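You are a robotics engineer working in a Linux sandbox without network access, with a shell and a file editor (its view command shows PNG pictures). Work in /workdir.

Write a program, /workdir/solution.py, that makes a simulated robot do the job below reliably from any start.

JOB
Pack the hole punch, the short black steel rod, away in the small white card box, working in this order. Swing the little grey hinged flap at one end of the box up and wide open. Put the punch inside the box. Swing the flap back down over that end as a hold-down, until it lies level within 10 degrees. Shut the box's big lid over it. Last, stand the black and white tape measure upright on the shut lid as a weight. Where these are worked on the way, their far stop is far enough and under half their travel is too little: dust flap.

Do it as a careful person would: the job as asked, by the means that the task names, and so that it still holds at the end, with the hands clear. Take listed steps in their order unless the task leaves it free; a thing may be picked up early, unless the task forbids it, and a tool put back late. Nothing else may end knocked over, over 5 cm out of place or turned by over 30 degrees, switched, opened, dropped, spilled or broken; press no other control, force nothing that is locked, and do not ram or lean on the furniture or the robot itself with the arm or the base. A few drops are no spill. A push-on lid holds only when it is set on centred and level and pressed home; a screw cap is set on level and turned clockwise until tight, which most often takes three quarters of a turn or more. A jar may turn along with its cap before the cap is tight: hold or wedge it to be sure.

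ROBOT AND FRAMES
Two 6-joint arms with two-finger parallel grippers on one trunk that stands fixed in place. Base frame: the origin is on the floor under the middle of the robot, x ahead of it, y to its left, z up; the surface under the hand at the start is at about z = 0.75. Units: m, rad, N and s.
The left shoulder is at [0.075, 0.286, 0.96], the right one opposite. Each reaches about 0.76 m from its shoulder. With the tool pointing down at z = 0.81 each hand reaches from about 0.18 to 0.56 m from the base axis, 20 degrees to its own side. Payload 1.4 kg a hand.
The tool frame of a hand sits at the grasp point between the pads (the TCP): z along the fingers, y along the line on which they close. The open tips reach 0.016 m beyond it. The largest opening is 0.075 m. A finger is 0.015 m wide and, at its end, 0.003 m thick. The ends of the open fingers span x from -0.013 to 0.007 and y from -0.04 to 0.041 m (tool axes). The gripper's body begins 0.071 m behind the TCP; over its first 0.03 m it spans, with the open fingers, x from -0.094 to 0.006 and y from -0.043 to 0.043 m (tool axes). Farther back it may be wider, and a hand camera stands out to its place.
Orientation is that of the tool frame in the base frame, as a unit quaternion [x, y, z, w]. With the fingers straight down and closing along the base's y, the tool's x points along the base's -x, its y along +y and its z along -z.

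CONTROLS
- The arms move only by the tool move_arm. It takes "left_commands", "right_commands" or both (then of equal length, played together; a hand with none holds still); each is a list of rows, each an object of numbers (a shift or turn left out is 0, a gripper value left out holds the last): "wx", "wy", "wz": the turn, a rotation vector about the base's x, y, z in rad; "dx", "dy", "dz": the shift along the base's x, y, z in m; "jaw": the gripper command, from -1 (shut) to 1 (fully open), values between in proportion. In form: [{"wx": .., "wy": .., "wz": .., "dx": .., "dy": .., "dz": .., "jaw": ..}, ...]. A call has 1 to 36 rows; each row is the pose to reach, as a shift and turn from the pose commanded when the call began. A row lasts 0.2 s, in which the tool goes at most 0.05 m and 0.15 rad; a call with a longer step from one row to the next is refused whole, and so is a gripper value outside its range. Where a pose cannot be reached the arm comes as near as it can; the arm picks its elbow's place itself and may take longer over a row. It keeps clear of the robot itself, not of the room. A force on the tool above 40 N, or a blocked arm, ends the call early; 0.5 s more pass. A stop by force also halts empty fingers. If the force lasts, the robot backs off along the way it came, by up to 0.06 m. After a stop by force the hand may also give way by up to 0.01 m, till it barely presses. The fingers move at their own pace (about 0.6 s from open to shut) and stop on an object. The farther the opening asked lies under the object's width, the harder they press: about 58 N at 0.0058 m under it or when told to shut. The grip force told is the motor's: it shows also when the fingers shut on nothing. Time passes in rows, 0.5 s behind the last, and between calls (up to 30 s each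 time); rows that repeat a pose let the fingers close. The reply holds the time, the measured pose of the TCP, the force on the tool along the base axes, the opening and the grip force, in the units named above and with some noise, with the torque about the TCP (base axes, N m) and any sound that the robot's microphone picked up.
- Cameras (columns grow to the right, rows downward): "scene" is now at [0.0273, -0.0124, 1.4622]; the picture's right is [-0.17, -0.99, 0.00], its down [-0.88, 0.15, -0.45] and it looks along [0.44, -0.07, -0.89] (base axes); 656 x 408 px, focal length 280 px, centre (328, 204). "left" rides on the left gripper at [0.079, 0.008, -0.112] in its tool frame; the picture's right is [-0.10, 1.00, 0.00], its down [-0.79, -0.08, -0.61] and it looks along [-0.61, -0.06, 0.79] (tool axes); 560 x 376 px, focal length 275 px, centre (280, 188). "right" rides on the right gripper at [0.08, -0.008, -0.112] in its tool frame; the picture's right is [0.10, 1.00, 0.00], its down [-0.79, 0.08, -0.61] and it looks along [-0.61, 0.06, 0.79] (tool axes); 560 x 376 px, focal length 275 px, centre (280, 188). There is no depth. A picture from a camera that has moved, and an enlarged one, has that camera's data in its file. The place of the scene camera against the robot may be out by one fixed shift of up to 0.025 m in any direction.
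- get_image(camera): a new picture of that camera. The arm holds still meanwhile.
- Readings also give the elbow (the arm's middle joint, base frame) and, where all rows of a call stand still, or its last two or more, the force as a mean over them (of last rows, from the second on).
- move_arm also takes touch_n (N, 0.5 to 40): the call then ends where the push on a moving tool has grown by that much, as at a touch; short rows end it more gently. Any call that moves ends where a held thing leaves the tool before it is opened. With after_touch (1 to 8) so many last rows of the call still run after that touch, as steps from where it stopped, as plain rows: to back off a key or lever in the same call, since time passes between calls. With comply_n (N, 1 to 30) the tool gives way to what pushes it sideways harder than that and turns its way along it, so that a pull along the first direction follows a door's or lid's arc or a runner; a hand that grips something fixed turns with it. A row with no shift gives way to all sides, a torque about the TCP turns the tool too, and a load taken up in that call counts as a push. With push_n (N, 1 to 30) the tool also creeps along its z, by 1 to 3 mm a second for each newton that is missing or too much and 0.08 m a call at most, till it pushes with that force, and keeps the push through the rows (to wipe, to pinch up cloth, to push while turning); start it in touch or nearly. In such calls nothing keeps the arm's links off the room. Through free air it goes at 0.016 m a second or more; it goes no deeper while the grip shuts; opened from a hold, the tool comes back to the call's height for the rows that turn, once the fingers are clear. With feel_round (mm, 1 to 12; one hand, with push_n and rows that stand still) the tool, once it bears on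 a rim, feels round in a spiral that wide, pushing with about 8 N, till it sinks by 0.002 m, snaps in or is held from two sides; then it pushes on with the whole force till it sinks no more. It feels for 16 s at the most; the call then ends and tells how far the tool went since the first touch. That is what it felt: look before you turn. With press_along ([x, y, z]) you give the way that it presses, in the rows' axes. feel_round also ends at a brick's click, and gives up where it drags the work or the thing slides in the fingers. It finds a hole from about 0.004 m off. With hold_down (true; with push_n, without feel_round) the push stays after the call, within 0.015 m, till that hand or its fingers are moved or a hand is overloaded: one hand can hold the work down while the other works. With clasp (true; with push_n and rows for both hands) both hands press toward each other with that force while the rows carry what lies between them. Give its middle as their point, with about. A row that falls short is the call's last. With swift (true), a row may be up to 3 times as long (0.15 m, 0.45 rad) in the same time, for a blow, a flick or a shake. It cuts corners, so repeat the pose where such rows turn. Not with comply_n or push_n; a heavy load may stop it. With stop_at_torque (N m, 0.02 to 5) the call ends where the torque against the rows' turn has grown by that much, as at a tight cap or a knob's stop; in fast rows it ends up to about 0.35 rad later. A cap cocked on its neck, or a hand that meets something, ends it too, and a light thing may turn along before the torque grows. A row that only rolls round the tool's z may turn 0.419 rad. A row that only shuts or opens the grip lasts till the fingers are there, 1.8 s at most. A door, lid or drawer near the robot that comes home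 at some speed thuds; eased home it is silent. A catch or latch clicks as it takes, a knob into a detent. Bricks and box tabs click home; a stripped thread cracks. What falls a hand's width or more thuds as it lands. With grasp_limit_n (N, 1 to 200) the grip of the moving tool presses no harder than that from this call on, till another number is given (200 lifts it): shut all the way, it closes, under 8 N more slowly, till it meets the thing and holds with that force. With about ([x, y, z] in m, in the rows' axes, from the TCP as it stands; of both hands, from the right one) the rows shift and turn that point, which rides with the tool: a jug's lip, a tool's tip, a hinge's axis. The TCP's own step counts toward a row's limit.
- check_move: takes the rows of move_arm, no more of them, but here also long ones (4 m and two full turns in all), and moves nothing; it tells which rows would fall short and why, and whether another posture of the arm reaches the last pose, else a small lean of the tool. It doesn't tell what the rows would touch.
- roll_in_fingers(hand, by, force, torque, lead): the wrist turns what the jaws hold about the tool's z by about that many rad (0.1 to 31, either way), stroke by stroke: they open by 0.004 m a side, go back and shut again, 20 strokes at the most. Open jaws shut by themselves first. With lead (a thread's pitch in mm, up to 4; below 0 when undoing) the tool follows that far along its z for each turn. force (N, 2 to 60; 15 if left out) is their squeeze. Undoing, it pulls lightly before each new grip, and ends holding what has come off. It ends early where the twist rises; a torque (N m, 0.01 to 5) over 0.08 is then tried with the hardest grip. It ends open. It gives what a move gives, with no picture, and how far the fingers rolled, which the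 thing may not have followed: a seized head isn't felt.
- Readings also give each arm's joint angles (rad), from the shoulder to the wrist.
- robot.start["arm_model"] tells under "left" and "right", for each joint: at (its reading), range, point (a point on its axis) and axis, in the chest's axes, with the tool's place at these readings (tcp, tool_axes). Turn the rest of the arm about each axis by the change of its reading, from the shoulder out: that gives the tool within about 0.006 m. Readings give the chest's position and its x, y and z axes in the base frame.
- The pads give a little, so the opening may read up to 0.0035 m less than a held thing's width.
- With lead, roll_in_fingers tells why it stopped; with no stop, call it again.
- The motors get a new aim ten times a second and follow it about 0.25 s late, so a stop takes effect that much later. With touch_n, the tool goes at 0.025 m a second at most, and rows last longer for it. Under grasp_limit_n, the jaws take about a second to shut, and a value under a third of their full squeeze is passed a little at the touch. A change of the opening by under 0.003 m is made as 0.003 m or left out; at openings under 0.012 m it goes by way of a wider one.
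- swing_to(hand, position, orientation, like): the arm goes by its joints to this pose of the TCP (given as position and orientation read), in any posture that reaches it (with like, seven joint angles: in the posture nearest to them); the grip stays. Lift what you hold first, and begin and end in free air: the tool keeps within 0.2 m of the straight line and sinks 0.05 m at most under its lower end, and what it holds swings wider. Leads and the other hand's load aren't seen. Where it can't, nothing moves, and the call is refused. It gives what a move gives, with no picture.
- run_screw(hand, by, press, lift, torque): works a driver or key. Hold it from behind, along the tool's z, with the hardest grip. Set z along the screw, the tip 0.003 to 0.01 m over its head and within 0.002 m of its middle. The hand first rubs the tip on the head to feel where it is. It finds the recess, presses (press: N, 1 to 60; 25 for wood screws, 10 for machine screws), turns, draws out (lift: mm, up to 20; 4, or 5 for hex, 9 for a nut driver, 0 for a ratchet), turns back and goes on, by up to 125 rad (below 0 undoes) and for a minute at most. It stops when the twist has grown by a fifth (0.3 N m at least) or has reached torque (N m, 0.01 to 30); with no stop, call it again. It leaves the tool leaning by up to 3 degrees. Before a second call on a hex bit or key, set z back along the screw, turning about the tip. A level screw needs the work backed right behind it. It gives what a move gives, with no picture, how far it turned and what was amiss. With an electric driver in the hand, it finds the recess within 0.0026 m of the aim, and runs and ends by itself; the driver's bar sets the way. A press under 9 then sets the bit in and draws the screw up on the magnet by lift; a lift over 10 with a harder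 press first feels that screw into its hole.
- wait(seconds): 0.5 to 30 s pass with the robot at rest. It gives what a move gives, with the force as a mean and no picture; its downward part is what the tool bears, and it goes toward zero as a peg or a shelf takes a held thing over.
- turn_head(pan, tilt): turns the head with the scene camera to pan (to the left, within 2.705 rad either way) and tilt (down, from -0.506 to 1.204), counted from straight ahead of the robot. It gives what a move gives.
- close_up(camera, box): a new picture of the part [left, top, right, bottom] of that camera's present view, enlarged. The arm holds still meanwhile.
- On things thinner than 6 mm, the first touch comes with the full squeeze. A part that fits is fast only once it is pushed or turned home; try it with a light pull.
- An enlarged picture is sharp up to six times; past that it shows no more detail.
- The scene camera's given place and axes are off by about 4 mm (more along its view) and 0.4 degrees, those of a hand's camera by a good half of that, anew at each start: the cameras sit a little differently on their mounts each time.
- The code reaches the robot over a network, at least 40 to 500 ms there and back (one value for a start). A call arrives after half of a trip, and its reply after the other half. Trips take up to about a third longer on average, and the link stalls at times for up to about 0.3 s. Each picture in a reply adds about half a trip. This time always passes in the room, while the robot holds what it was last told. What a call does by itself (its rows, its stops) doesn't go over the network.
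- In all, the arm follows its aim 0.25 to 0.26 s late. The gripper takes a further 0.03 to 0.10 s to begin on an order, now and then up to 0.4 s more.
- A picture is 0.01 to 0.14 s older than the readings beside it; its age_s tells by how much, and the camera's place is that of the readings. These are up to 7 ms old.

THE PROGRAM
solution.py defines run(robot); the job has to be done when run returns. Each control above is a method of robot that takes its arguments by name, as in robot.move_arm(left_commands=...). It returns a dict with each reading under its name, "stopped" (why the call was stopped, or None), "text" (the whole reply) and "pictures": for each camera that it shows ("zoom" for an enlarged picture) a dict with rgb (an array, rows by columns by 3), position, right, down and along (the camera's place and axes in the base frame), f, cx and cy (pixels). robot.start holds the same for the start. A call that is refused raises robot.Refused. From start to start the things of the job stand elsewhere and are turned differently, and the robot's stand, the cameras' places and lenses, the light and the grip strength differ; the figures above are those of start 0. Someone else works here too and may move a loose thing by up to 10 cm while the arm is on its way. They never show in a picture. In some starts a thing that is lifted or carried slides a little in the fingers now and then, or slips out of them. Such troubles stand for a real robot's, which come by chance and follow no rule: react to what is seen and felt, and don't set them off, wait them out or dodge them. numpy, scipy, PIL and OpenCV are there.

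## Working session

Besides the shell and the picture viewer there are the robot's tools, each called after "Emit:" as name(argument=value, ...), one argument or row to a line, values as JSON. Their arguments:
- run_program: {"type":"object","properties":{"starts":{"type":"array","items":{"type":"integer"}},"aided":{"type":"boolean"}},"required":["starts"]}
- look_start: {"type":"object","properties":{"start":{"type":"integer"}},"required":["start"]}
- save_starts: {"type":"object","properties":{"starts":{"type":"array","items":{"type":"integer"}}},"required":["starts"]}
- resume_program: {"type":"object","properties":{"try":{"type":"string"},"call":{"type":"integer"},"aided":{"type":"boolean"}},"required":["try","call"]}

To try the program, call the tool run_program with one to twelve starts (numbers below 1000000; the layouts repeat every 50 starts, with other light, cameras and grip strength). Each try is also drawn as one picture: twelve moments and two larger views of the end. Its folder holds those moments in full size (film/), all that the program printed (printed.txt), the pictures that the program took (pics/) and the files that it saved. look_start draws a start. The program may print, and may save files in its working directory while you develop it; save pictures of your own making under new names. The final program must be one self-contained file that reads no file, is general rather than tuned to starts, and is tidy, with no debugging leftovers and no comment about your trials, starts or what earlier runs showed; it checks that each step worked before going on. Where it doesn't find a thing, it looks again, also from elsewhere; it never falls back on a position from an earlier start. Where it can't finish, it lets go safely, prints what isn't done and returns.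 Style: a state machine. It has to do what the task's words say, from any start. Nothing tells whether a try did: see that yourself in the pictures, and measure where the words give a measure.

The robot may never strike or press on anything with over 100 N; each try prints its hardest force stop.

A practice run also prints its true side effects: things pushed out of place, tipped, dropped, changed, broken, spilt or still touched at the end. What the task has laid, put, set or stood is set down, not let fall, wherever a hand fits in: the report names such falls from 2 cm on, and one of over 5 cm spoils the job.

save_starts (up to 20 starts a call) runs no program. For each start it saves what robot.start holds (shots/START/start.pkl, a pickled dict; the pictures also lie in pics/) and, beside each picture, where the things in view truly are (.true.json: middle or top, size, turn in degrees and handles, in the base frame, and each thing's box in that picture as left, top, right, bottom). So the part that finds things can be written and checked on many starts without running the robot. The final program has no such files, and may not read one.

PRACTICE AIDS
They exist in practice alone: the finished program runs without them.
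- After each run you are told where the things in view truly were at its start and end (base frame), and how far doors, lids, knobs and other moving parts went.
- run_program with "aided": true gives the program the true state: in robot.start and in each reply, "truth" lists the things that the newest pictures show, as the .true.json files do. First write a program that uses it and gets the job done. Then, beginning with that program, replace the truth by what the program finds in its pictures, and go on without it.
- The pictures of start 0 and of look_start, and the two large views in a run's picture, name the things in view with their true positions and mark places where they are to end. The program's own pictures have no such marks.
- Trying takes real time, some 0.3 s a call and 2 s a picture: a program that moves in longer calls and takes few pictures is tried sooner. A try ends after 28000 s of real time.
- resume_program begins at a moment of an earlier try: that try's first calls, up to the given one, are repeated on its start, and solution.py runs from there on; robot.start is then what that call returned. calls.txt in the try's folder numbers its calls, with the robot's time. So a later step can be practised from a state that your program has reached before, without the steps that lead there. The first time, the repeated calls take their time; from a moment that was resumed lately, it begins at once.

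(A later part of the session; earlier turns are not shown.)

```bash
cd /workdir; python3 dev/tl.py 008_start14 | grep -E "=|\] +(align|touch)|touch|sound" | cut -c1-190; echo; python3 dev/tl.py 008_start34 | grep -E "=|\] +(align|touch)|touch|sound" | cut -d' ' -f1,6- | cut -c1-160
```

```text
0 start  box=([0.372,-0.034,0.781],-96.0,0) flap=-0.0 lid=110.0 punch=([0.382,-0.227,0.756],0.0,88) measure=([0.401,0.314,0.783],161.0,1)
   [7]   align left [ -9.2 -11.3   4.3] [-1.8  2.4  2.2] 0.93 0.42
   [9]   align left [-1.8 -5.2  0.7] [-0.9 -0.  -0.8] 0.82 0.59
14 l t19.3 n8 [0.368,-0.11,0.831] e[0,3,4] F[-3,4,2] g75.0/0   flap=0.2
15 l t21.3 n7 [0.366,-0.111,0.855] e[-1,3,-10] F[0,1,-4] g75.0/0   box=([0.372,-0.035,0.781],-95.0,0) flap=34.5
16 l t23.1 n6 [0.367,-0.113,0.885] e[0,2,-9] F[2,-3,-2] g75.0/0   box=([0.373,-0.036,0.781],-95.0,0) flap=68.7
   [20]   align right [-5.4 -1.1  3.5] [0.9 0.9 4. ] 0.92 0.46
   [22]   align right [-3.1 -7.1  0.9] [-2.4  0.8 -2.5] 0.77 0.52
26 r t39.5 n4 [0.364,-0.093,0.84] e[1,3,3] F[-2,0,1] g4.5/0   flap=68.0
28 r t41.9 n8 [0.362,-0.102,0.838] e[-1,2,-2] F[2,3,0] g4.5/0   box=([0.372,-0.039,0.781],-95.0,0) flap=78.2
29 r t44.0 n8 [0.361,-0.112,0.838] e[-1,2,-2] F[4,4,-2] g4.5/0   flap=98.0
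30 r t46.2 n8 [0.361,-0.121,0.836] e[0,1,0] F[1,1,2] g4.5/0   box=([0.372,-0.04,0.781],-95.0,0) flap=117.1
31 r t48.0 n6 [0.362,-0.126,0.836] e[2,0,3] F[1,1,4] g4.3/0   box=([0.374,-0.037,0.781],-98.0,0) flap=130.0 lid=110.4
   [39]   align right [10.6 10.6 -7.5] [-0.3  0.   1. ] 0.94 1.0
   [41]   align right [-3.2 -0.  -0.8] [-0.  -0.2 -0. ] 0.92 1.0
   [46]  touch stopped in row 10 (right hand): the force on the tool changed by as much as was asked; the commanded pose now lies on the row's line, as far along as the tool got [-0.0024941 
49 r t69.1 n4 [0.391,-0.227,0.768] e[-2,0,-2] F[0,0,-1] g9.5/54   punch=([0.388,-0.227,0.756],-5.0,88)
51 r t70.4 n3 [0.382,-0.228,0.796] e[-5,-1,-6] F[2,0,-4] g9.5/54   punch=([0.379,-0.229,0.784],-6.0,87)
53 r t73.4 n11 [0.39,-0.012,0.966] e[0,-2,-1] F[-5,-5,-3] g9.5/54   punch=([0.389,-0.013,0.953],-38.0,76)
   [54]   align right [3.7 1.7 5.8] [ 2.8 -1.2  1.1] 0.95 0.46
55 r t76.1 n10 [0.375,-0.045,0.862] e[1,0,3] F[-3,-1,2] g9.5/54   punch=([0.373,-0.044,0.849],-9.0,89)
   [56]   align right [ 3.5  0.5 -0.3] [-0.6 -0.3 -0. ] 0.9 0.48
57 r t77.3 n2 [0.378,-0.043,0.847] e[0,0,3] F[-1,0,0] g9.5/54   punch=([0.376,-0.043,0.834],-10.0,89)
58 r t78.1 n1 [0.377,-0.043,0.843] e[0,1,2] F[-1,0,1] g9.5/54   punch=([0.376,-0.043,0.831],-10.0,89)
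59 r t81.1 n12 [0.377,-0.042,0.778] e[0,1,4] F[-2,-2,3] g9.5/54   punch=([0.376,-0.043,0.765],-9.0,89)
61 r t82.8 n4 [0.378,-0.042,0.778] e[1,2,4] F[0,0,1] g21.5/0   punch=([0.376,-0.043,0.76],-12.0,88)
   [67]   align right [-10.9  -1.4   0.2] [0.2 1.9 0.2] 0.95 0.44
   [69]   align right [ 12.8  -6.3 -17.1] [-3.4  3.2  8.4] 0.68 0.55
73 r t100.6 n4 [0.398,-0.125,0.828] e[-1,1,2] F[-2,-1,0] g3.2/0   box=([0.375,-0.04,0.781],-98.0,0) flap=127.3 lid=110.5 punch=([0.377,-0.045,0.76],-11.0,88)
74 r t102.8 n8 [0.398,-0.118,0.829] e[-2,0,-1] F[-5,-4,0] g3.2/0   box=([0.375,-0.041,0.781],-98.0,0) flap=105.1 lid=111.2 punch=([0.376,-0.046,0.76],-11.0,88)
75 r t105.0 n8 [0.4,-0.11,0.83] e[-1,-1,0] F[-5,-3,1] g3.2/1   box=([0.374,-0.04,0.781],-97.0,0) flap=85.5 lid=111.3 punch=([0.376,-0.044,0.76],-10.0,88)
76 r t107.2 n8 [0.402,-0.102,0.829] e[0,-1,1] F[-3,-4,1] g3.2/0   box=([0.375,-0.039,0.781],-96.0,0) flap=63.9 lid=111.5 punch=([0.377,-0.044,0.76],-9.0,88)
77 r t109.4 n8 [0.402,-0.095,0.825] e[-1,-1,2] F[-3,-8,2] g3.2/0   box=([0.376,-0.039,0.781],-95.0,0) flap=41.8 lid=111.6 punch=([0.378,-0.044,0.76],-8.0,88)
78 r t111.0 n4 [0.403,-0.097,0.828] e[0,-3,5] F[-1,-3,2] g18.0/0   box=([0.377,-0.039,0.781],-95.0,0) lid=111.7 punch=([0.379,-0.043,0.76],-8.0,88)
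79 r t112.4 n4 [0.406,-0.073,0.851] e[-1,-4,-6] F[1,-2,-2] g18.2/0   box=([0.377,-0.039,0.781],-94.0,0) lid=111.6
   [82]   align right [-12.1   5.6  10.7] [ 2.3 -0.8 -2.7] 0.57 0.52
86 r t119.2 n1 [0.381,-0.094,0.836] e[-3,-3,0] F[-2,-2,1] g0.0/39   flap=23.4
87 r t120.0 n1 [0.381,-0.092,0.832] e[-3,-2,0] F[0,-2,0] g0.0/40   flap=9.0
88 r t120.8 n1 [0.383,-0.09,0.829] e[-2,-2,0] F[-1,-2,3] g0.0/40   flap=-0.8
89 r t121.6 n1 [0.384,-0.088,0.829] e[0,0,4] F[-1,-2,1] g0.0/39  {'heard': 'thud'} box=([0.378,-0.039,0.781],-94.0,0) flap=-5.0
   [95]   align right [-13.8  15.8  -0.1] [ 1.7 -0.2 -5.9] 0.97 0.42
97 r t134.1 n5 [0.454,-0.045,0.896] e[3,0,-4] F[7,3,2] g0.0/39   box=([0.377,-0.039,0.781],-94.0,0) lid=104.0 punch=([0.379,-0.043,0.76],-7.0,88)
98 r t135.6 n4 [0.433,-0.044,0.898] e[1,0,-5] F[10,6,0] g0.0/39   lid=90.1
99 r t136.9 n4 [0.414,-0.042,0.898] e[1,-1,-5] F[6,3,1] g0.0/40   lid=77.9
100 r t138.3 n4 [0.396,-0.04,0.893] e[1,0,-4] F[5,3,1] g0.0/39   lid=62.0
101 r t139.7 n4 [0.379,-0.039,0.882] e[1,0,-4] F[5,3,0] g0.0/39   lid=45.4
102 r t141.1 n4 [0.365,-0.038,0.868] e[0,0,-4] F[4,3,0] g0.0/39   lid=29.2
103 r t142.5 n4 [0.357,-0.038,0.852] e[1,-1,-3] F[4,1,0] g0.0/40   lid=14.6
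105 r t143.8 n3 [0.354,-0.036,0.844] e[2,1,2] F[0,0,1] g0.0/39   lid=8.6
106 r t144.9 n2 [0.354,-0.035,0.839] e[2,2,6] F[0,-1,2] g0.0/39   lid=4.3
107 r t145.9 n2 [0.354,-0.035,0.833] e[2,2,8] F[0,0,2] g0.0/39  {'heard': 'thud'} lid=-0.0

0 lid=110.0 punch=([0.382,-0.227,0.756],0.0,88) measure=([0.351,0.296,0.783],100.0,1)
  align left [  7.7 -16.6   4.5] [-1.8 -0.2 -2. ] 0.89 0.44
  align left [-2.2 -1.2  6.4] [-0.1 -1.9 -0.3] 0.82 0.53
12 e[0,2,3] F[-3,3,1] g75.1/0   box=([0.411,0.038,0.781],-85.0,0) flap=1.5
13 e[-2,3,-9] F[-1,0,-3] g75.1/0   box=([0.411,0.037,0.781],-85.0,0) flap=35.7
14 e[-1,3,-8] F[0,2,-2] g75.1/0   flap=60.3
  align right [2.  0.2 6.3] [ 0.3 -0.2 -0.2] 0.74 0.4
  align right [-2.7 -3.3 -5.2] [0.7 0.3 0.8] 0.79 0.45
26 e[0,0,-3] F[-1,1,0] g4.9/0   box=([0.411,0.035,0.781],-84.0,0) flap=62.4
28 e[0,1,-4] F[4,5,-2] g4.9/0   box=([0.411,0.034,0.781],-84.0,0) flap=76.0
29 e[-1,0,-3] F[4,4,0] g4.9/0   flap=94.9 lid=110.1
30 e[0,0,-2] F[2,2,0] g4.9/0   box=([0.411,0.035,0.781],-84.0,0) flap=112.7
31 e[1,0,2] F[0,0,4] g4.9/0   box=([0.413,0.039,0.781],-84.0,0) flap=128.3
  align right [ 1.5  5.2 -3.4] [ 0.5 -0.4 -1.3] 0.94 1.0
  align right [ 0.1 -0.1  0.4] [ 0.4 -0.3 -0.2] 0.94 1.0
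 touch stopped in row 8 (right hand): the force on the tool changed by as much as was asked; the commanded pose now lies on the row's line, as far along as the 
48 e[-1,0,-2] F[1,0,0] g9.6/53   punch=([0.381,-0.228,0.756],-1.0,88)
50 e[-4,-1,-6] F[-3,0,-3] g9.6/53   punch=([0.377,-0.228,0.784],-1.0,88)
52 e[-3,-3,0] F[-7,-8,-4] g9.6/53   punch=([0.416,0.065,0.956],-2.0,87)
  align right [ 5.8 -7.9  8.9] [-0.3 -0.2  1.5] 0.97 0.42
54 e[0,0,4] F[1,2,1] g9.6/54   punch=([0.413,0.032,0.853],3.0,88)
55
  align right [ 1.1  1.  -0.6] [-0.2  0.5 -0.3] 0.93 0.51
56 e[-1,0,4] F[-1,-2,2] g9.6/53   punch=([0.414,0.033,0.837],3.0,88)
57 e[0,0,4] F[3,3,2] g9.6/54   punch=([0.415,0.033,0.834],3.0,88)
58 e[1,1,4] F[0,0,3] g9.6/53   punch=([0.416,0.034,0.768],3.0,88)
60 e[1,1,4] F[-2,-2,1] g21.7/0   punch=([0.417,0.034,0.76],3.0,88)
  align right [-4.7  1.2  0.7] [-1.8  0.4 -1.3] 0.76 0.39
  align right [ 4.7 -3.1 -9.8] [-2.2  4.  10.6] 0.69 0.53
71 e[-2,0,2] F[-3,-1,2] g3.5/0   box=([0.414,0.037,0.781],-84.0,0) flap=125.3 lid=110.2 punch=([0.418,0.032,0.76],3.0,88)
72 e[-1,-2,-2] F[-5,-4,0] g3.5/1   box=([0.413,0.033,0.781],-85.0,0) flap=103.4 punch=([0.417,0.029,0.76],2.0,88)
73 e[-1,-1,1] F[-4,-5,1] g3.5/1   box=([0.412,0.034,0.784],-82.0,3) flap=83.6 punch=([0.417,0.03,0.763],5.0,88)
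74 e[-1,0,1] F[-3,-4,0] g3.5/1   box=([0.409,0.035,0.783],-81.0,2) flap=65.1 lid=110.5 punch=([0.414,0.031,0.762],3.0,87)
75 e[0,0,0] F[-1,-6,0] g3.5/0   box=([0.41,0.037,0.783],-79.0,1) flap=45.9 punch=([0.415,0.033,0.762],5.0,87)
76 e[1,1,2] F[1,0,1] g18.3/0   box=([0.41,0.037,0.781],-79.0,0) punch=([0.415,0.033,0.76],7.0,88)
  align right [-19.2   6.3   3.7] [ 3.5 -4.1 -5.2] 0.75 0.43
83 e[-2,-4,0] F[-2,-3,1] g0.0/37   flap=33.1
84 e[-2,-4,0] F[-3,-4,2] g0.0/36   flap=15.8
85 e[-2,-4,1] F[-2,-4,1] g0.0/36   flap=4.4
86 e[-2,-3,1] F[-3,-3,2] g0.0/36  {'heard': 'thud'} flap=-4.7
87 e[0,-2,5] F[0,0,2] g0.0/36   box=([0.411,0.037,0.781],-79.0,0) flap=-5.0 punch=([0.415,0.034,0.76],7.0,88)
  align left [  3.9   1.3 -14.7] [ 1.7 -2.4  1.7] 0.88 0.45
94 e[-2,-1,-7] F[4,-3,1] g0.0/36   lid=108.0
95 e[0,2,-6] F[7,-4,0] g0.0/36   lid=91.3
96 e[0,2,-7] F[4,-2,0] g0.0/36   lid=80.7
97 e[1,2,-6] F[0,0,-1] g0.0/35   lid=67.8
98 e[0,2,-6] F[5,-3,0] g0.0/36   lid=51.2
99 e[0,2,-5] F[4,-3,1] g0.0/36   lid=35.9
100 e[0,2,-5] F[3,-3,1] g0.0/35   lid=21.1
101 e[1,2,-4] F[6,-6,-1] g0.0/36   lid=7.6
103 e[1,2,-1] F[3,-2,0] g0.0/36   lid=1.1
104 e[1,2,6] F[4,-2,4] g0.0/36  {'heard': 'thud'} lid=-0.0
```

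```bash
cd /workdir && ls -la . src dev runs && cat src/a_geom.py src/b_models.py
```

```text
.:
total 80
drwxr-xr-x  9 agent agent  4096 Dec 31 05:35 .
drwxr-xr-x 22 root  root   4096 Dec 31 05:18 ..
drwxr-xr-x  2 agent agent  4096 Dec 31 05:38 __pycache__
drwxr-xr-x  2 agent agent  4096 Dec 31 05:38 dev
drwxr-xr-x  2 agent agent  4096 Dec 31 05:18 pics
drwxr-xr-x 11 agent agent  4096 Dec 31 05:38 runs
drwxr-xr-x 40 agent agent  4096 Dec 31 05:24 shots
-rw-r--r--  1 agent agent 41059 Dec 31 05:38 solution.py
drwxr-xr-x  2 agent agent  4096 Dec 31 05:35 src
drwxr-xr-x  3 agent agent  4096 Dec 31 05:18 start0

dev:
total 6048
drwxr-xr-x 2 agent agent    4096 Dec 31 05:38 .
drwxr-xr-x 9 agent agent    4096 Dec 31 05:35 ..
-rw-r--r-- 1 agent agent    2073 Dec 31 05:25 base0.py
-rwxr-xr-x 1 agent agent     110 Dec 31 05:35 build.sh
-rw-r--r-- 1 agent agent     849 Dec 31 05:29 col.py
-rw-r--r-- 1 agent agent    3226 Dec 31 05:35 exp1.py
-rw-r--r-- 1 agent agent    4899 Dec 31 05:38 exp2.py
-rw-r--r-- 1 agent agent     869 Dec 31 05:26 grip.py
-rw-r--r-- 1 agent agent    1404 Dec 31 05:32 lib.py
-rw-r--r-- 1 agent agent     389 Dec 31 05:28 lv.py
-rw-r--r-- 1 agent agent 3701821 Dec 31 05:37 m1.png
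-rw-r--r-- 1 agent agent 2403362 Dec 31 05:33 m2.png
-rw-r--r-- 1 agent agent     512 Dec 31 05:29 meas.py
-rw-r--r-- 1 agent agent    1899 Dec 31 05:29 meas2.py
-rw-r--r-- 1 agent agent     794 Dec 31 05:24 mont.py
-rw-r--r-- 1 agent agent     990 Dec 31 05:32 t1.py
-rw-r--r-- 1 agent agent    2094 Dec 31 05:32 t2.py
-rw-r--r-- 1 agent agent    1100 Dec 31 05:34 t3.py
-rw-r--r-- 1 agent agent    1147 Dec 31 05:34 t4.py
-rw-r--r-- 1 agent agent     770 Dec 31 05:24 tab.py
-rw-r--r-- 1 agent agent    1555 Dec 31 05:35 tl.py
-rw-r--r-- 1 agent agent     688 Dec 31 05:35 wrap.py

runs:
total 44
drwxr-xr-x 11 agent agent 4096 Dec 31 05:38 .
drwxr-xr-x  9 agent agent 4096 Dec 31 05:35 ..
drwxr-xr-x  3 agent agent 4096 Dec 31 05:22 002_start1
drwxr-xr-x  4 agent agent 4096 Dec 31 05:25 004_start3
drwxr-xr-x  4 agent agent 4096 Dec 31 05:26 005_start3
drwxr-xr-x  4 agent agent 4096 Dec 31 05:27 006_start26
drwxr-xr-x  4 agent agent 4096 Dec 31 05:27 006_start3
drwxr-xr-x  4 agent agent 4096 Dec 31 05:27 006_start9
drwxr-xr-x  4 agent agent 4096 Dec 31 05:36 007_start14
drwxr-xr-x  4 agent agent 4096 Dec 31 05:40 008_start14
drwxr-xr-x  4 agent agent 4096 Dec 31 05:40 008_start34

src:
total 52
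drwxr-xr-x 2 agent agent  4096 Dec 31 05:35 .
drwxr-xr-x 9 agent agent  4096 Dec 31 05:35 ..
-rw-r--r-- 1 agent agent  2331 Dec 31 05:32 a_geom.py
-rw-r--r-- 1 agent agent  8854 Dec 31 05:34 b_models.py
-rw-r--r-- 1 agent agent 11069 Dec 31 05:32 c_vision.py
-rw-r--r-- 1 agent agent  5808 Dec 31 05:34 d_arm.py
-rw-r--r-- 1 agent agent  7410 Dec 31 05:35 e_motion.py
"""Pack the hole punch into the card box and weigh its lid down with the tape measure.

A state machine (class Job) works through the steps.  Things are found by fitting
polygon models to edges in the pictures: the head camera tells where they are and
whether a step has worked, and a hand's camera tells where they truly lie against
that hand's fingers just before it touches them.  Units are metres and radians,
except where a name or a comment says degrees.
"""
from functools import lru_cache
from itertools import product

import cv2
import numpy as np
from scipy.spatial.transform import Rotation

TABLE_Z = 0.75
X, Y, Z = np.eye(3)


# ------------------------------------------------------------------ geometry

def unit(v):
    return v / np.maximum(np.linalg.norm(v, axis=-1, keepdims=True), 1e-12)


def from_rotvec(v):
    return Rotation.from_rotvec(v).as_matrix()


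def to_rotvec(matrix):
    return Rotation.from_matrix(matrix).as_rotvec()


def turn(axis, degrees):
    return from_rotvec(np.radians(degrees) * axis)


def wrap(degrees, period=360.0):
    return (degrees + period / 2) % period - period / 2


class Pose:
    """A rigid placement: rotation matrix R and position p."""

    def __init__(self, R, p):
        self.R, self.p = np.array(R, float), np.array(p, float)

    def __call__(self, points):
        return np.asarray(points) @ self.R.T + self.p

    def __matmul__(self, other):
        return Pose(self.R @ other.R, self(other.p))

    def inverse(self):
        return Pose(self.R.T, -self.p @ self.R)

    def shifted(self, shift):
        return Pose(self.R, self.p + shift)

    def towards(self, other, part):
        return Pose(from_rotvec(part * to_rotvec(other.R @ self.R.T)) @ self.R,
                    self.p + part * (other.p - self.p))

    def apart(self, other):
        """Distance and angle to another pose."""
        return np.linalg.norm(other.p - self.p), np.linalg.norm(to_rotvec(other.R @ self.R.T))

    @property
    def yaw(self):
        """Heading of the x axis in degrees."""
        return np.degrees(np.arctan2(self.R[1, 0], self.R[0, 0]))

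    @property
    def tilt(self):
        """Lean of the z axis in degrees."""
        return np.degrees(np.arccos(np.clip(self.R[2, 2], -1, 1)))


def upright(yaw, position):
    return Pose(turn(Z, yaw), position)


# ------------------------------------------------------------------ models of the things

# Surface tones, and the kind of picture edge that lies between two of them
# (the first of a pair is the brighter or the warmer one).
GROUND, OUTSIDE, INSIDE, FLAP, PRINT, WHITE, CASE, STEEL = range(8)
BRIGHT, WARM, FAINT, RIDGE = range(4)
EDGE_KINDS = {(OUTSIDE, GROUND): BRIGHT, (INSIDE, GROUND): BRIGHT, (FLAP, GROUND): BRIGHT,
              (WHITE, GROUND): BRIGHT, (OUTSIDE, PRINT): BRIGHT, (WHITE, PRINT): BRIGHT,
              (WHITE, CASE): BRIGHT, (INSIDE, STEEL): BRIGHT, (OUTSIDE, CASE): BRIGHT,
              (CASE, GROUND): WARM, (STEEL, GROUND): WARM,
              (INSIDE, FLAP): FAINT, (WHITE, FLAP): FAINT, (OUTSIDE, FLAP): FAINT,
              (WHITE, OUTSIDE): FAINT, (OUTSIDE, INSIDE): RIDGE}


class Contour:
    """Points on a model's visible edges, with the edges' directions and kinds."""

    def __init__(self, points, tangents, kinds, tones):
        self.points, self.tangents, self.kinds, self.tones = points, tangents, kinds, tones

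    def __getitem__(self, chosen):
        return Contour(self.points[chosen], self.tangents[chosen], self.kinds[chosen], self.tones[chosen])

    def __len__(self):
        return len(self.kinds)

    def beside(self, tone):
        return self[(self.tones == tone).any(axis=1)]


class Model:
    """Convex flat faces, each given as (corners, tone) or (corners, front tone, back tone)."""

    def __init__(self, faces, spacing, backdrop=GROUND):
        polygons = [np.array(face[0], float) for face in faces]
        self.tones = np.array([(face[1], face[-1]) for face in faces])
        self.backdrop = backdrop
        self.normals = np.array([unit(np.cross(p[1] - p[0], p[2] - p[1])) for p in polygons])
        self.offsets = np.array([n @ p[0] for n, p in zip(self.normals, polygons)])
        sizes = [len(p) for p in polygons]
        self.first_side = np.cumsum([0] + sizes[:-1])
        self.face_of_side = np.repeat(np.arange(len(faces)), sizes)
        self.corners = np.vstack(polygons)
        ends = np.vstack([np.roll(p, -1, axis=0) for p in polygons])
        self.inward = np.cross(self.normals[self.face_of_side], ends - self.corners)
        self.inward_offsets = np.sum(self.inward * self.corners, axis=1)
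        self.centre = (self.corners.min(axis=0) + self.corners.max(axis=0)) / 2
        self.radius = np.linalg.norm(self.corners - self.centre, axis=1).max()
        _, single = np.unique(np.round(self.corners + ends, 5), axis=0, return_index=True)
        points, tangents = [], []
        for a, b in zip(self.corners[single], ends[single]):
            count = max(1, round(np.linalg.norm(b - a) / spacing))
            points.extend(a + (b - a) * (k + 0.5) / count for k in range(count))
            tangents.extend([unit(b - a)] * count)
        self.points, self.tangents = np.array(points), np.array(tangents)
        self.remembered = {}

    def tones_seen(self, eye, targets):
        """The tone that the eye sees in the direction of each target."""
        rays = targets - eye
        facing = rays @ self.normals.T
        depth = (self.offsets - self.normals @ eye) / np.where(np.abs(facing) < 1e-9, 1e-9, facing)
        inset = depth[:, self.face_of_side] * (rays @ self.inward.T) + (self.inward @ eye - self.inward_offsets)
        hit = np.logical_and.reduceat(inset >= 0, self.first_side, axis=1) & (depth > 0)
        nearest = np.where(hit, depth, np.inf).argmin(axis=1)
        back = (facing[np.arange(len(rays)), nearest] > 0).astype(int)
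        return np.where(hit.any(axis=1), self.tones[nearest, back], self.backdrop)

    def contour(self, eye):
        """The edges seen from eye (model frame), directed so that the brighter side is known."""
        across = 0.0003 * unit(np.cross(self.points - eye, self.tangents))
        left, right = self.tones_seen(eye, self.points + across), self.tones_seen(eye, self.points - across)
        kinds, signs = np.full(len(left), -1), np.ones(len(left))
        for (high, low), kind in EDGE_KINDS.items():
            reverse = (left == low) & (right == high)
            kinds[((left == high) & (right == low)) | reverse] = kind
            signs[reverse] = -1
        return Contour(self.points, self.tangents * signs[:, None], kinds, np.c_[left, right])[kinds >= 0]

    def rough_contour(self, eye):
        """A thinned contour of the strong edges, shared between nearby viewpoints."""
        way = eye - self.centre
        key = (*np.round(unit(way) * 9).astype(int), round(2 * np.log(np.linalg.norm(way))))
        if key not in self.remembered:
            contour = self.contour(eye)
            contour = contour[contour.kinds <= WARM]
            self.remembered[key] = contour[::max(1, len(contour) // 70)]
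        return self.remembered[key]


# The box's frame: origin under its middle, x towards the flap's end, y towards the lid's hinge.
HALF_LENGTH, HALF_WIDTH, RIM = 0.070, 0.045, 0.062
FLOOR = 0.003
FLAP_LENGTH, LID_LENGTH = 0.032, 0.091
LIP_LENGTH, LIP_BEND = 0.015, 35.0
# The tape measure's frame: origin under its middle, y across its flat sides.
TAPE_HEIGHT, TAPE_THICKNESS = 0.067, 0.032
# The punch's frame: origin in its middle, x towards its point.
PUNCH_LENGTH, PUNCH_RADIUS = 0.095, 0.0055


def flap_frame(degrees):
    """At the flap's hinge; the flap lies along -x."""
    return Pose(turn(Y, degrees), (HALF_LENGTH, 0, RIM))


def lid_frame(degrees):
    """At the lid's hinge; the lid lies along -y."""
    return Pose(turn(X, -degrees), (0, HALF_WIDTH, RIM))


def lip_frame(degrees):
    """At the fold along the lid's free edge; the lip lies along -y."""
    return lid_frame(degrees) @ Pose(turn(X, LIP_BEND), (0, -LID_LENGTH, 0))


def box_faces(flap, lid):
    """The box with its flap and lid at these angles (degrees); None leaves the part out."""
    a, b = HALF_LENGTH, HALF_WIDTH
    foot = np.array([(a, b, 0), (-a, b, 0), (-a, -b, 0), (a, -b, 0)])
    faces = [(foot, INSIDE)]
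    for p, q in zip(foot, np.roll(foot, -1, axis=0)):
        faces.append(([p, q, q + RIM * Z, p + RIM * Z], OUTSIDE, INSIDE))
    faces.append(([(-a - 0.0002, y, z) for y, z in
                   ((-0.031, 0.014), (0.031, 0.014), (0.031, 0.046), (-0.031, 0.046))], PRINT))
    if flap is not None:
        outline = [(0, -0.041, 0), (0, 0.041, 0), (-FLAP_LENGTH, 0.0375, 0), (-FLAP_LENGTH, -0.029, 0)]
        faces.append((flap_frame(flap)(outline), FLAP))
    if lid is not None:
        outline = [(a, 0, 0), (-a, 0, 0), (-a, -LID_LENGTH, 0), (a, -LID_LENGTH, 0)]
        faces.append((lid_frame(lid)(outline), WHITE))
        half = [(0.068, 0, 0), (0.067, -0.6 * LIP_LENGTH, 0), (0.060, -LIP_LENGTH, 0)]
        faces.append((lip_frame(lid)(half + [(-x, y, z) for x, y, z in half[::-1]]), WHITE))
    return faces


@lru_cache(maxsize=None)
def box_model(flap, lid):
    return Model(box_faces(flap, lid), 0.004)


def band(ring, other, tone):
    """The faces that join two rings of corners."""
    return [([ring[k - 1], ring[k], other[k], other[k - 1]], tone) for k in range(len(ring))]


def tape_faces():
    def at(shape, y):
        return [(x, y, z) for x, z in shape]

    def oblong(half_width, low, high):
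        return [(-half_width, low), (half_width, low), (half_width, high), (-half_width, high)]

    radius, hub, half, proud = 0.034, 0.0318, 0.0156, 0.0188
    outline = [(radius * np.cos(t), hub + radius * np.sin(t)) for t in np.linspace(0, np.pi, 11)]
    outline += [(-0.034, 0), (0.036, 0)]
    disc = [(0.0268 * np.cos(t) - 0.0014, 0.0336 + 0.0268 * np.sin(t)) for t in np.arange(18) * np.pi / 9]
    faces = band(at(outline, half), at(outline, -half), CASE)
    for side in (1, -1):
        faces += [(at(outline, side * half), CASE), (at(disc, side * proud), WHITE)]
        faces += band(at(disc, side * half), at(disc, side * proud), WHITE)
    clip, label = at(oblong(0.011, 0.013, 0.057), proud + 0.0005), at(oblong(0.019, 0.023, 0.044), -proud - 0.0002)
    seat = Pose(turn(Y, 39), hub * Z)
    button = np.array([(0.010 * np.cos(t), 0.009 * np.sin(t), 0) for t in (np.arange(8) + 0.5) * np.pi / 4])
    top = seat(button + 0.0375 * Z)
    return faces + [(clip, PRINT), (label, PRINT), (top, WHITE)] + band(top, seat(button + 0.032 * Z), WHITE)


def punch_faces():
    def ring(x, radius):
        return [(x, radius * np.cos(t), radius * np.sin(t)) for t in np.arange(10) * np.pi / 5]

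    end = PUNCH_LENGTH / 2
    rings = [ring(-end, 0.0075), ring(0.007 - end, PUNCH_RADIUS), ring(0.018, PUNCH_RADIUS),
             ring(end - 0.003, 0.0025), ring(end, 0.002)]
    faces = [(rings[0], STEEL), (rings[-1], WHITE)]
    for near, far, tone in zip(rings, rings[1:], (STEEL, STEEL, STEEL, WHITE)):
        faces += band(near, far, tone)
    return faces


TAPE = Model(tape_faces(), 0.004)
PUNCH = Model(punch_faces(), 0.003)
```

```bash
cd /workdir && cat src/c_vision.py
```

```text
# ------------------------------------------------------------------ finding models in pictures

class View:
    """A picture with its camera: log brightness, warmth of colour, and which pixels count."""

    def __init__(self, rgb, camera, f, centre, usable=None):
        self.rgb, self.camera, self.f, self.centre = rgb, camera, f, np.array(centre, float)
        self.usable = np.ones(rgb.shape[:2], np.uint8) if usable is None else usable
        self.grey = rgb.astype(np.float32).mean(axis=2)
        logs = np.log(cv2.GaussianBlur(rgb.astype(np.float32), (0, 0), 0.9) + 15)
        self.warmth = logs[..., 0] - (logs[..., 1] + logs[..., 2]) / 2

    @classmethod
    def of(cls, picture):
        axes = np.column_stack([picture["right"], picture["down"], picture["along"]])
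        camera = Pose(from_rotvec(to_rotvec(axes)), picture["position"])
        return cls(np.asarray(picture["rgb"]), camera, picture["f"], (picture["cx"] - 0.5, picture["cy"] - 0.5))

    def pixels(self, points):
        local = (points - self.camera.p) @ self.camera.R
        return self.centre + self.f * local[..., :2] / np.maximum(local[..., 2:], 0.005)

    def depth(self, point):
        return (point - self.camera.p) @ self.camera.R[:, 2]

    def eye(self, pose):
        return (self.camera.p - pose.p) @ pose.R

    def hide(self, points, margin=5):
        """Leave out the part of the picture that the hull of these points covers."""
        hull = cv2.convexHull(np.clip(self.pixels(points), -8000, 8000).astype(np.int32))
        cv2.fillConvexPoly(self.usable, hull, 0)
        cv2.polylines(self.usable, [hull], True, 0, 2 * margin + 1)

    def counts(self, pixels):
        return sample(self.usable, pixels[None], cv2.BORDER_CONSTANT)[0] > 0

    def redrawn(self, axes, point, pixel_size, half_size):
        """What a camera with other axes would see from the same place, around a point."""
        local = (point - self.camera.p) @ axes
        f = local[2] / pixel_size
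        half = np.ceil(np.broadcast_to(half_size, 2) / pixel_size).astype(int)
        centre = half - f * local[:2] / local[2]
        warp = lens(f, centre) @ axes.T @ self.camera.R @ np.linalg.inv(lens(self.f, self.centre))
        shrink = pixel_size * self.f / self.depth(point)
        rgb = cv2.GaussianBlur(self.rgb, (0, 0), 0.4 * shrink) if shrink > 1.2 else self.rgb
        size = tuple(int(n) for n in 2 * half)
        return View(cv2.warpPerspective(rgb.astype(np.float32), warp, size, borderMode=cv2.BORDER_REPLICATE),
                    Pose(axes, self.camera.p), f, centre, cv2.warpPerspective(self.usable, warp, size))

    def outline(self, contour, pose):
        """Pixels of a contour, and their normals towards the brighter side."""
        pixels = self.pixels(pose(contour.points))
        along = unit(self.pixels(pose(contour.points + 1e-4 * contour.tangents)) - pixels)
        return pixels, np.c_[-along[:, 1], along[:, 0]]

    def edge_maps(self):
        """Per strong kind of edge and per direction, how near each pixel is to such an edge."""
        maps = np.zeros((2, 16, *self.grey.shape), np.float32)
        brightness = np.log(cv2.GaussianBlur(self.grey, (0, 0), 0.7) + 15)
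        for kind, channel, typical in ((BRIGHT, brightness, 0.10), (WARM, self.warmth, 0.010)):
            gx, gy = (cv2.Sobel(channel, -1, *order, scale=1 / 8) for order in ((1, 0), (0, 1)))
            size = np.hypot(gx, gy) + 1e-9
            strength = size ** 2 / (size ** 2 + typical ** 2)
            for k, angle in enumerate(np.arange(16) * np.pi / 8):
                agreement = np.maximum((gx * float(np.cos(angle)) + gy * float(np.sin(angle))) / size, 0) ** 6
                spread = cv2.GaussianBlur(cv2.dilate(strength * agreement, np.ones((3, 3))), (0, 0), 0.8)
                maps[kind, k] = np.where(self.usable > 0, spread, 0.3)
            maps[kind] -= 0.8 * cv2.blur(maps[kind].mean(axis=0) * self.usable, (15, 15))
        return maps

    def edge_profiles(self, contour, pixels, normals, reach):
        """Offsets along the normals, and how much it looks like each point's edge at each."""
        offsets = np.arange(-reach - 2, reach + 2.01, 0.5)
        grid = pixels[:, None] + offsets[:, None] * normals[:, None]
        aside = np.c_[normals[:, 1], -normals[:, 0]][:, None]
        grey, warmth = (np.mean([sample(channel, grid + k * aside) for k in (-1.2, 0, 1.2)], axis=0)
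                        for channel in (self.grey, self.warmth))
        level = cv2.dilate(grey, np.ones((1, 21)))[:, 4:-4] + 15
        step = (grey[:, 6:-2] - grey[:, 2:-6]) / level
        tint = warmth[:, 7:-1] - warmth[:, 1:-7]
        ridge = (grey[:, 4:-4] - np.maximum(grey[:, 8:], grey[:, :-8])) / level
        answers = np.array([step / 0.12, tint / 0.022, np.abs(step) / 0.06 + tint / 0.04, ridge / 0.04])
        return offsets[4:-4], np.maximum(answers[contour.kinds, np.arange(len(contour))], 0)

    def support(self, contour, pose, reach=1.5):
        """For each point of a contour that is in view, how well the picture bears it out (0 to 1)."""
        if len(contour):
            pixels, normals = self.outline(contour, pose)
            seen = self.counts(pixels)
            if seen.any():
                best = self.edge_profiles(contour[seen], pixels[seen], normals[seen], reach)[1].max(axis=1)
                return best ** 2 / (best ** 2 + 0.5)
        return np.zeros(0)


def lens(f, centre):
    return np.array([[f, 0, centre[0]], [0, f, centre[1]], [0, 0, 1]])


def sample(channel, pixels, border=cv2.BORDER_REPLICATE):
    return cv2.remap(channel, pixels.astype(np.float32), None, cv2.INTER_LINEAR, borderMode=border)


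class Fit:
    """A model's pose in a picture, the share of its edges found, and the share in view."""

    def __init__(self, view, model, pose):
        contour = model.contour(view.eye(pose))
        support = view.support(contour, pose)
        self.model, self.pose = model, pose
        self.seen = len(support) / max(len(contour), 1)
        self.score = support.sum() / max(len(support), 0.4 * len(contour), 1)


def scan(view, guesses, reach, keep):
    """Slide each (model, pose) over the picture by up to reach pixels; give the best few."""
    maps = view.edge_maps()
    windows = np.lib.stride_tricks.sliding_window_view(maps, (2 * reach + 1,) * 2, axis=(2, 3))
    found = []
    for model, pose in guesses:
        contour = model.rough_contour(view.eye(pose))
        pixels, normals = view.outline(contour, pose)
        corner = np.round(pixels).astype(int) - reach
        inside = ((corner >= 0) & (corner < windows.shape[3:1:-1])).all(axis=1)
        bins = np.round(np.arctan2(normals[:, 1], normals[:, 0]) * 8 / np.pi).astype(int) % 16
        total = windows[contour.kinds[inside], bins[inside], corner[inside, 1], corner[inside, 0]].sum(axis=0)
        row, column = np.unravel_index(total.argmax(), total.shape)
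        shift = np.array([column - reach, row - reach, 0]) * view.depth(pose(model.centre)) / view.f
        found.append((total.max() / max(len(contour), 1), model, pose.shifted(view.camera.R @ shift)))
    best = []
    for _, model, pose in sorted(found, key=lambda entry: -entry[0]):
        if all(model is not other or np.any(np.array(pose.apart(place)) > (0.02, 0.4)) for other, place in best):
            best.append((model, pose))
            if len(best) == keep:
                break
    return best


def refine(view, model, pose, slack, expected=None, reaches=(8, 6, 4, 3, 2, 2)):
    """Pull a model onto the picture's edges.

    slack gives how far the pose may stray from the expected one: three shifts
    and three turns (degrees) about the base's axes.
    """
    expected = expected or pose
    stiffness = np.diag(1 / np.r_[slack[:3], np.radians(slack[3:])] ** 2)
    for reach in reaches:
        contour = model.contour(view.eye(pose))
        if len(contour) < 12:
            break
        pixels, normals = view.outline(contour, pose)
        offsets, answers = view.edge_profiles(contour, pixels, normals, reach)
        answers *= sample(view.usable, pixels[:, None] + offsets[:, None] * normals[:, None], cv2.BORDER_CONSTANT)
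        peak = (answers * np.exp(-0.5 * (offsets / reach) ** 2)).argmax(axis=1)
        near = answers ** 4 * (np.abs(offsets - offsets[peak, None]) <= 1.5)
        misses = near @ offsets / (near.sum(axis=1) + 1e-9)
        strength = answers[np.arange(len(peak)), peak] ** 2
        trust = strength / (strength + 1) * np.where(contour.kinds == WARM, 0.3, 0.6)
        points, pivot = pose(contour.points), pose(model.centre)
        nudges = [X, Y, Z] + [np.cross(axis, points - pivot) for axis in (X, Y, Z)]
        slopes = np.column_stack([np.sum((view.pixels(points + 1e-5 * n) - pixels) * normals, axis=1) / 1e-5
                                  for n in nudges])
        stray = np.r_[pivot - expected(model.centre), to_rotvec(pose.R @ expected.R.T)]
        step = np.zeros(6)
        for width in (reach, reach / 2, reach / 3):
            weighted = slopes.T * trust / (1 + ((misses - slopes @ step) / width) ** 2) ** 2
            step = np.linalg.solve(weighted @ slopes + stiffness, weighted @ misses - stiffness @ stray)
        spin = from_rotvec(step[3:])
        pose = Pose(spin @ pose.R, pivot + step[:3] + spin @ (pose.p - pivot))
    return Fit(view, model, pose)


def best_fit(fits):
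    return max(fits, key=lambda fit: fit.score)


LOOKING_DOWN = np.column_stack([-Y, -X, -Z])
ON_TABLE = (0.03, 0.03, 0.0005, 0.2, 0.2, 20)


def search_level(view, models, middle, half_size, yaws, pixel_size, keep):
    """Likely places of a thing that stands level within half_size (x, y) of middle."""
    cell = 0.08
    spans = [cell * np.arange(-n, n + 1) for n in np.ceil(np.array(half_size) / cell - 0.5)]
    border = cell / 2 + max(model.radius for model in models) + 0.04
    plan = view.redrawn(LOOKING_DOWN, middle + models[0].centre[2] * Z, pixel_size,
                        np.array([spans[1][-1], spans[0][-1]]) + border)
    turns = [turn(Z, yaw) for yaw in yaws]
    guesses = [(model, Pose(R, middle + (dx, dy, 0))) for model, R, dx, dy in product(models, turns, *spans)]
    return scan(plan, guesses, int(cell / 2 / pixel_size) + 1, keep)


def search_near(view, model, expected, slack, reach=0.04, yaws=(-7, 0, 7)):
    """Fit a thing that a hand's camera sees about where it is expected."""
    middle = expected(model.centre)
    along = unit(middle - view.camera.p)
    right = unit(np.cross(view.camera.R[:, 1], along))
    pixel_size = model.radius / 45
    aimed = view.redrawn(np.column_stack([right, np.cross(along, right), along]), middle, pixel_size,
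                         1.3 * model.radius + reach)
    guesses = [(model, Pose(turn(Z, yaw) @ expected.R, expected.p + depth * along))
               for yaw, depth in product(yaws, (-0.02, -0.01, 0, 0.01, 0.02))]
    return best_fit(refine(view, model, pose, slack, Pose(pose.R, expected.p), (12, 9, 6, 4, 3, 2, 2))
                    for _, pose in scan(aimed, guesses, int(reach / pixel_size), 3))
```

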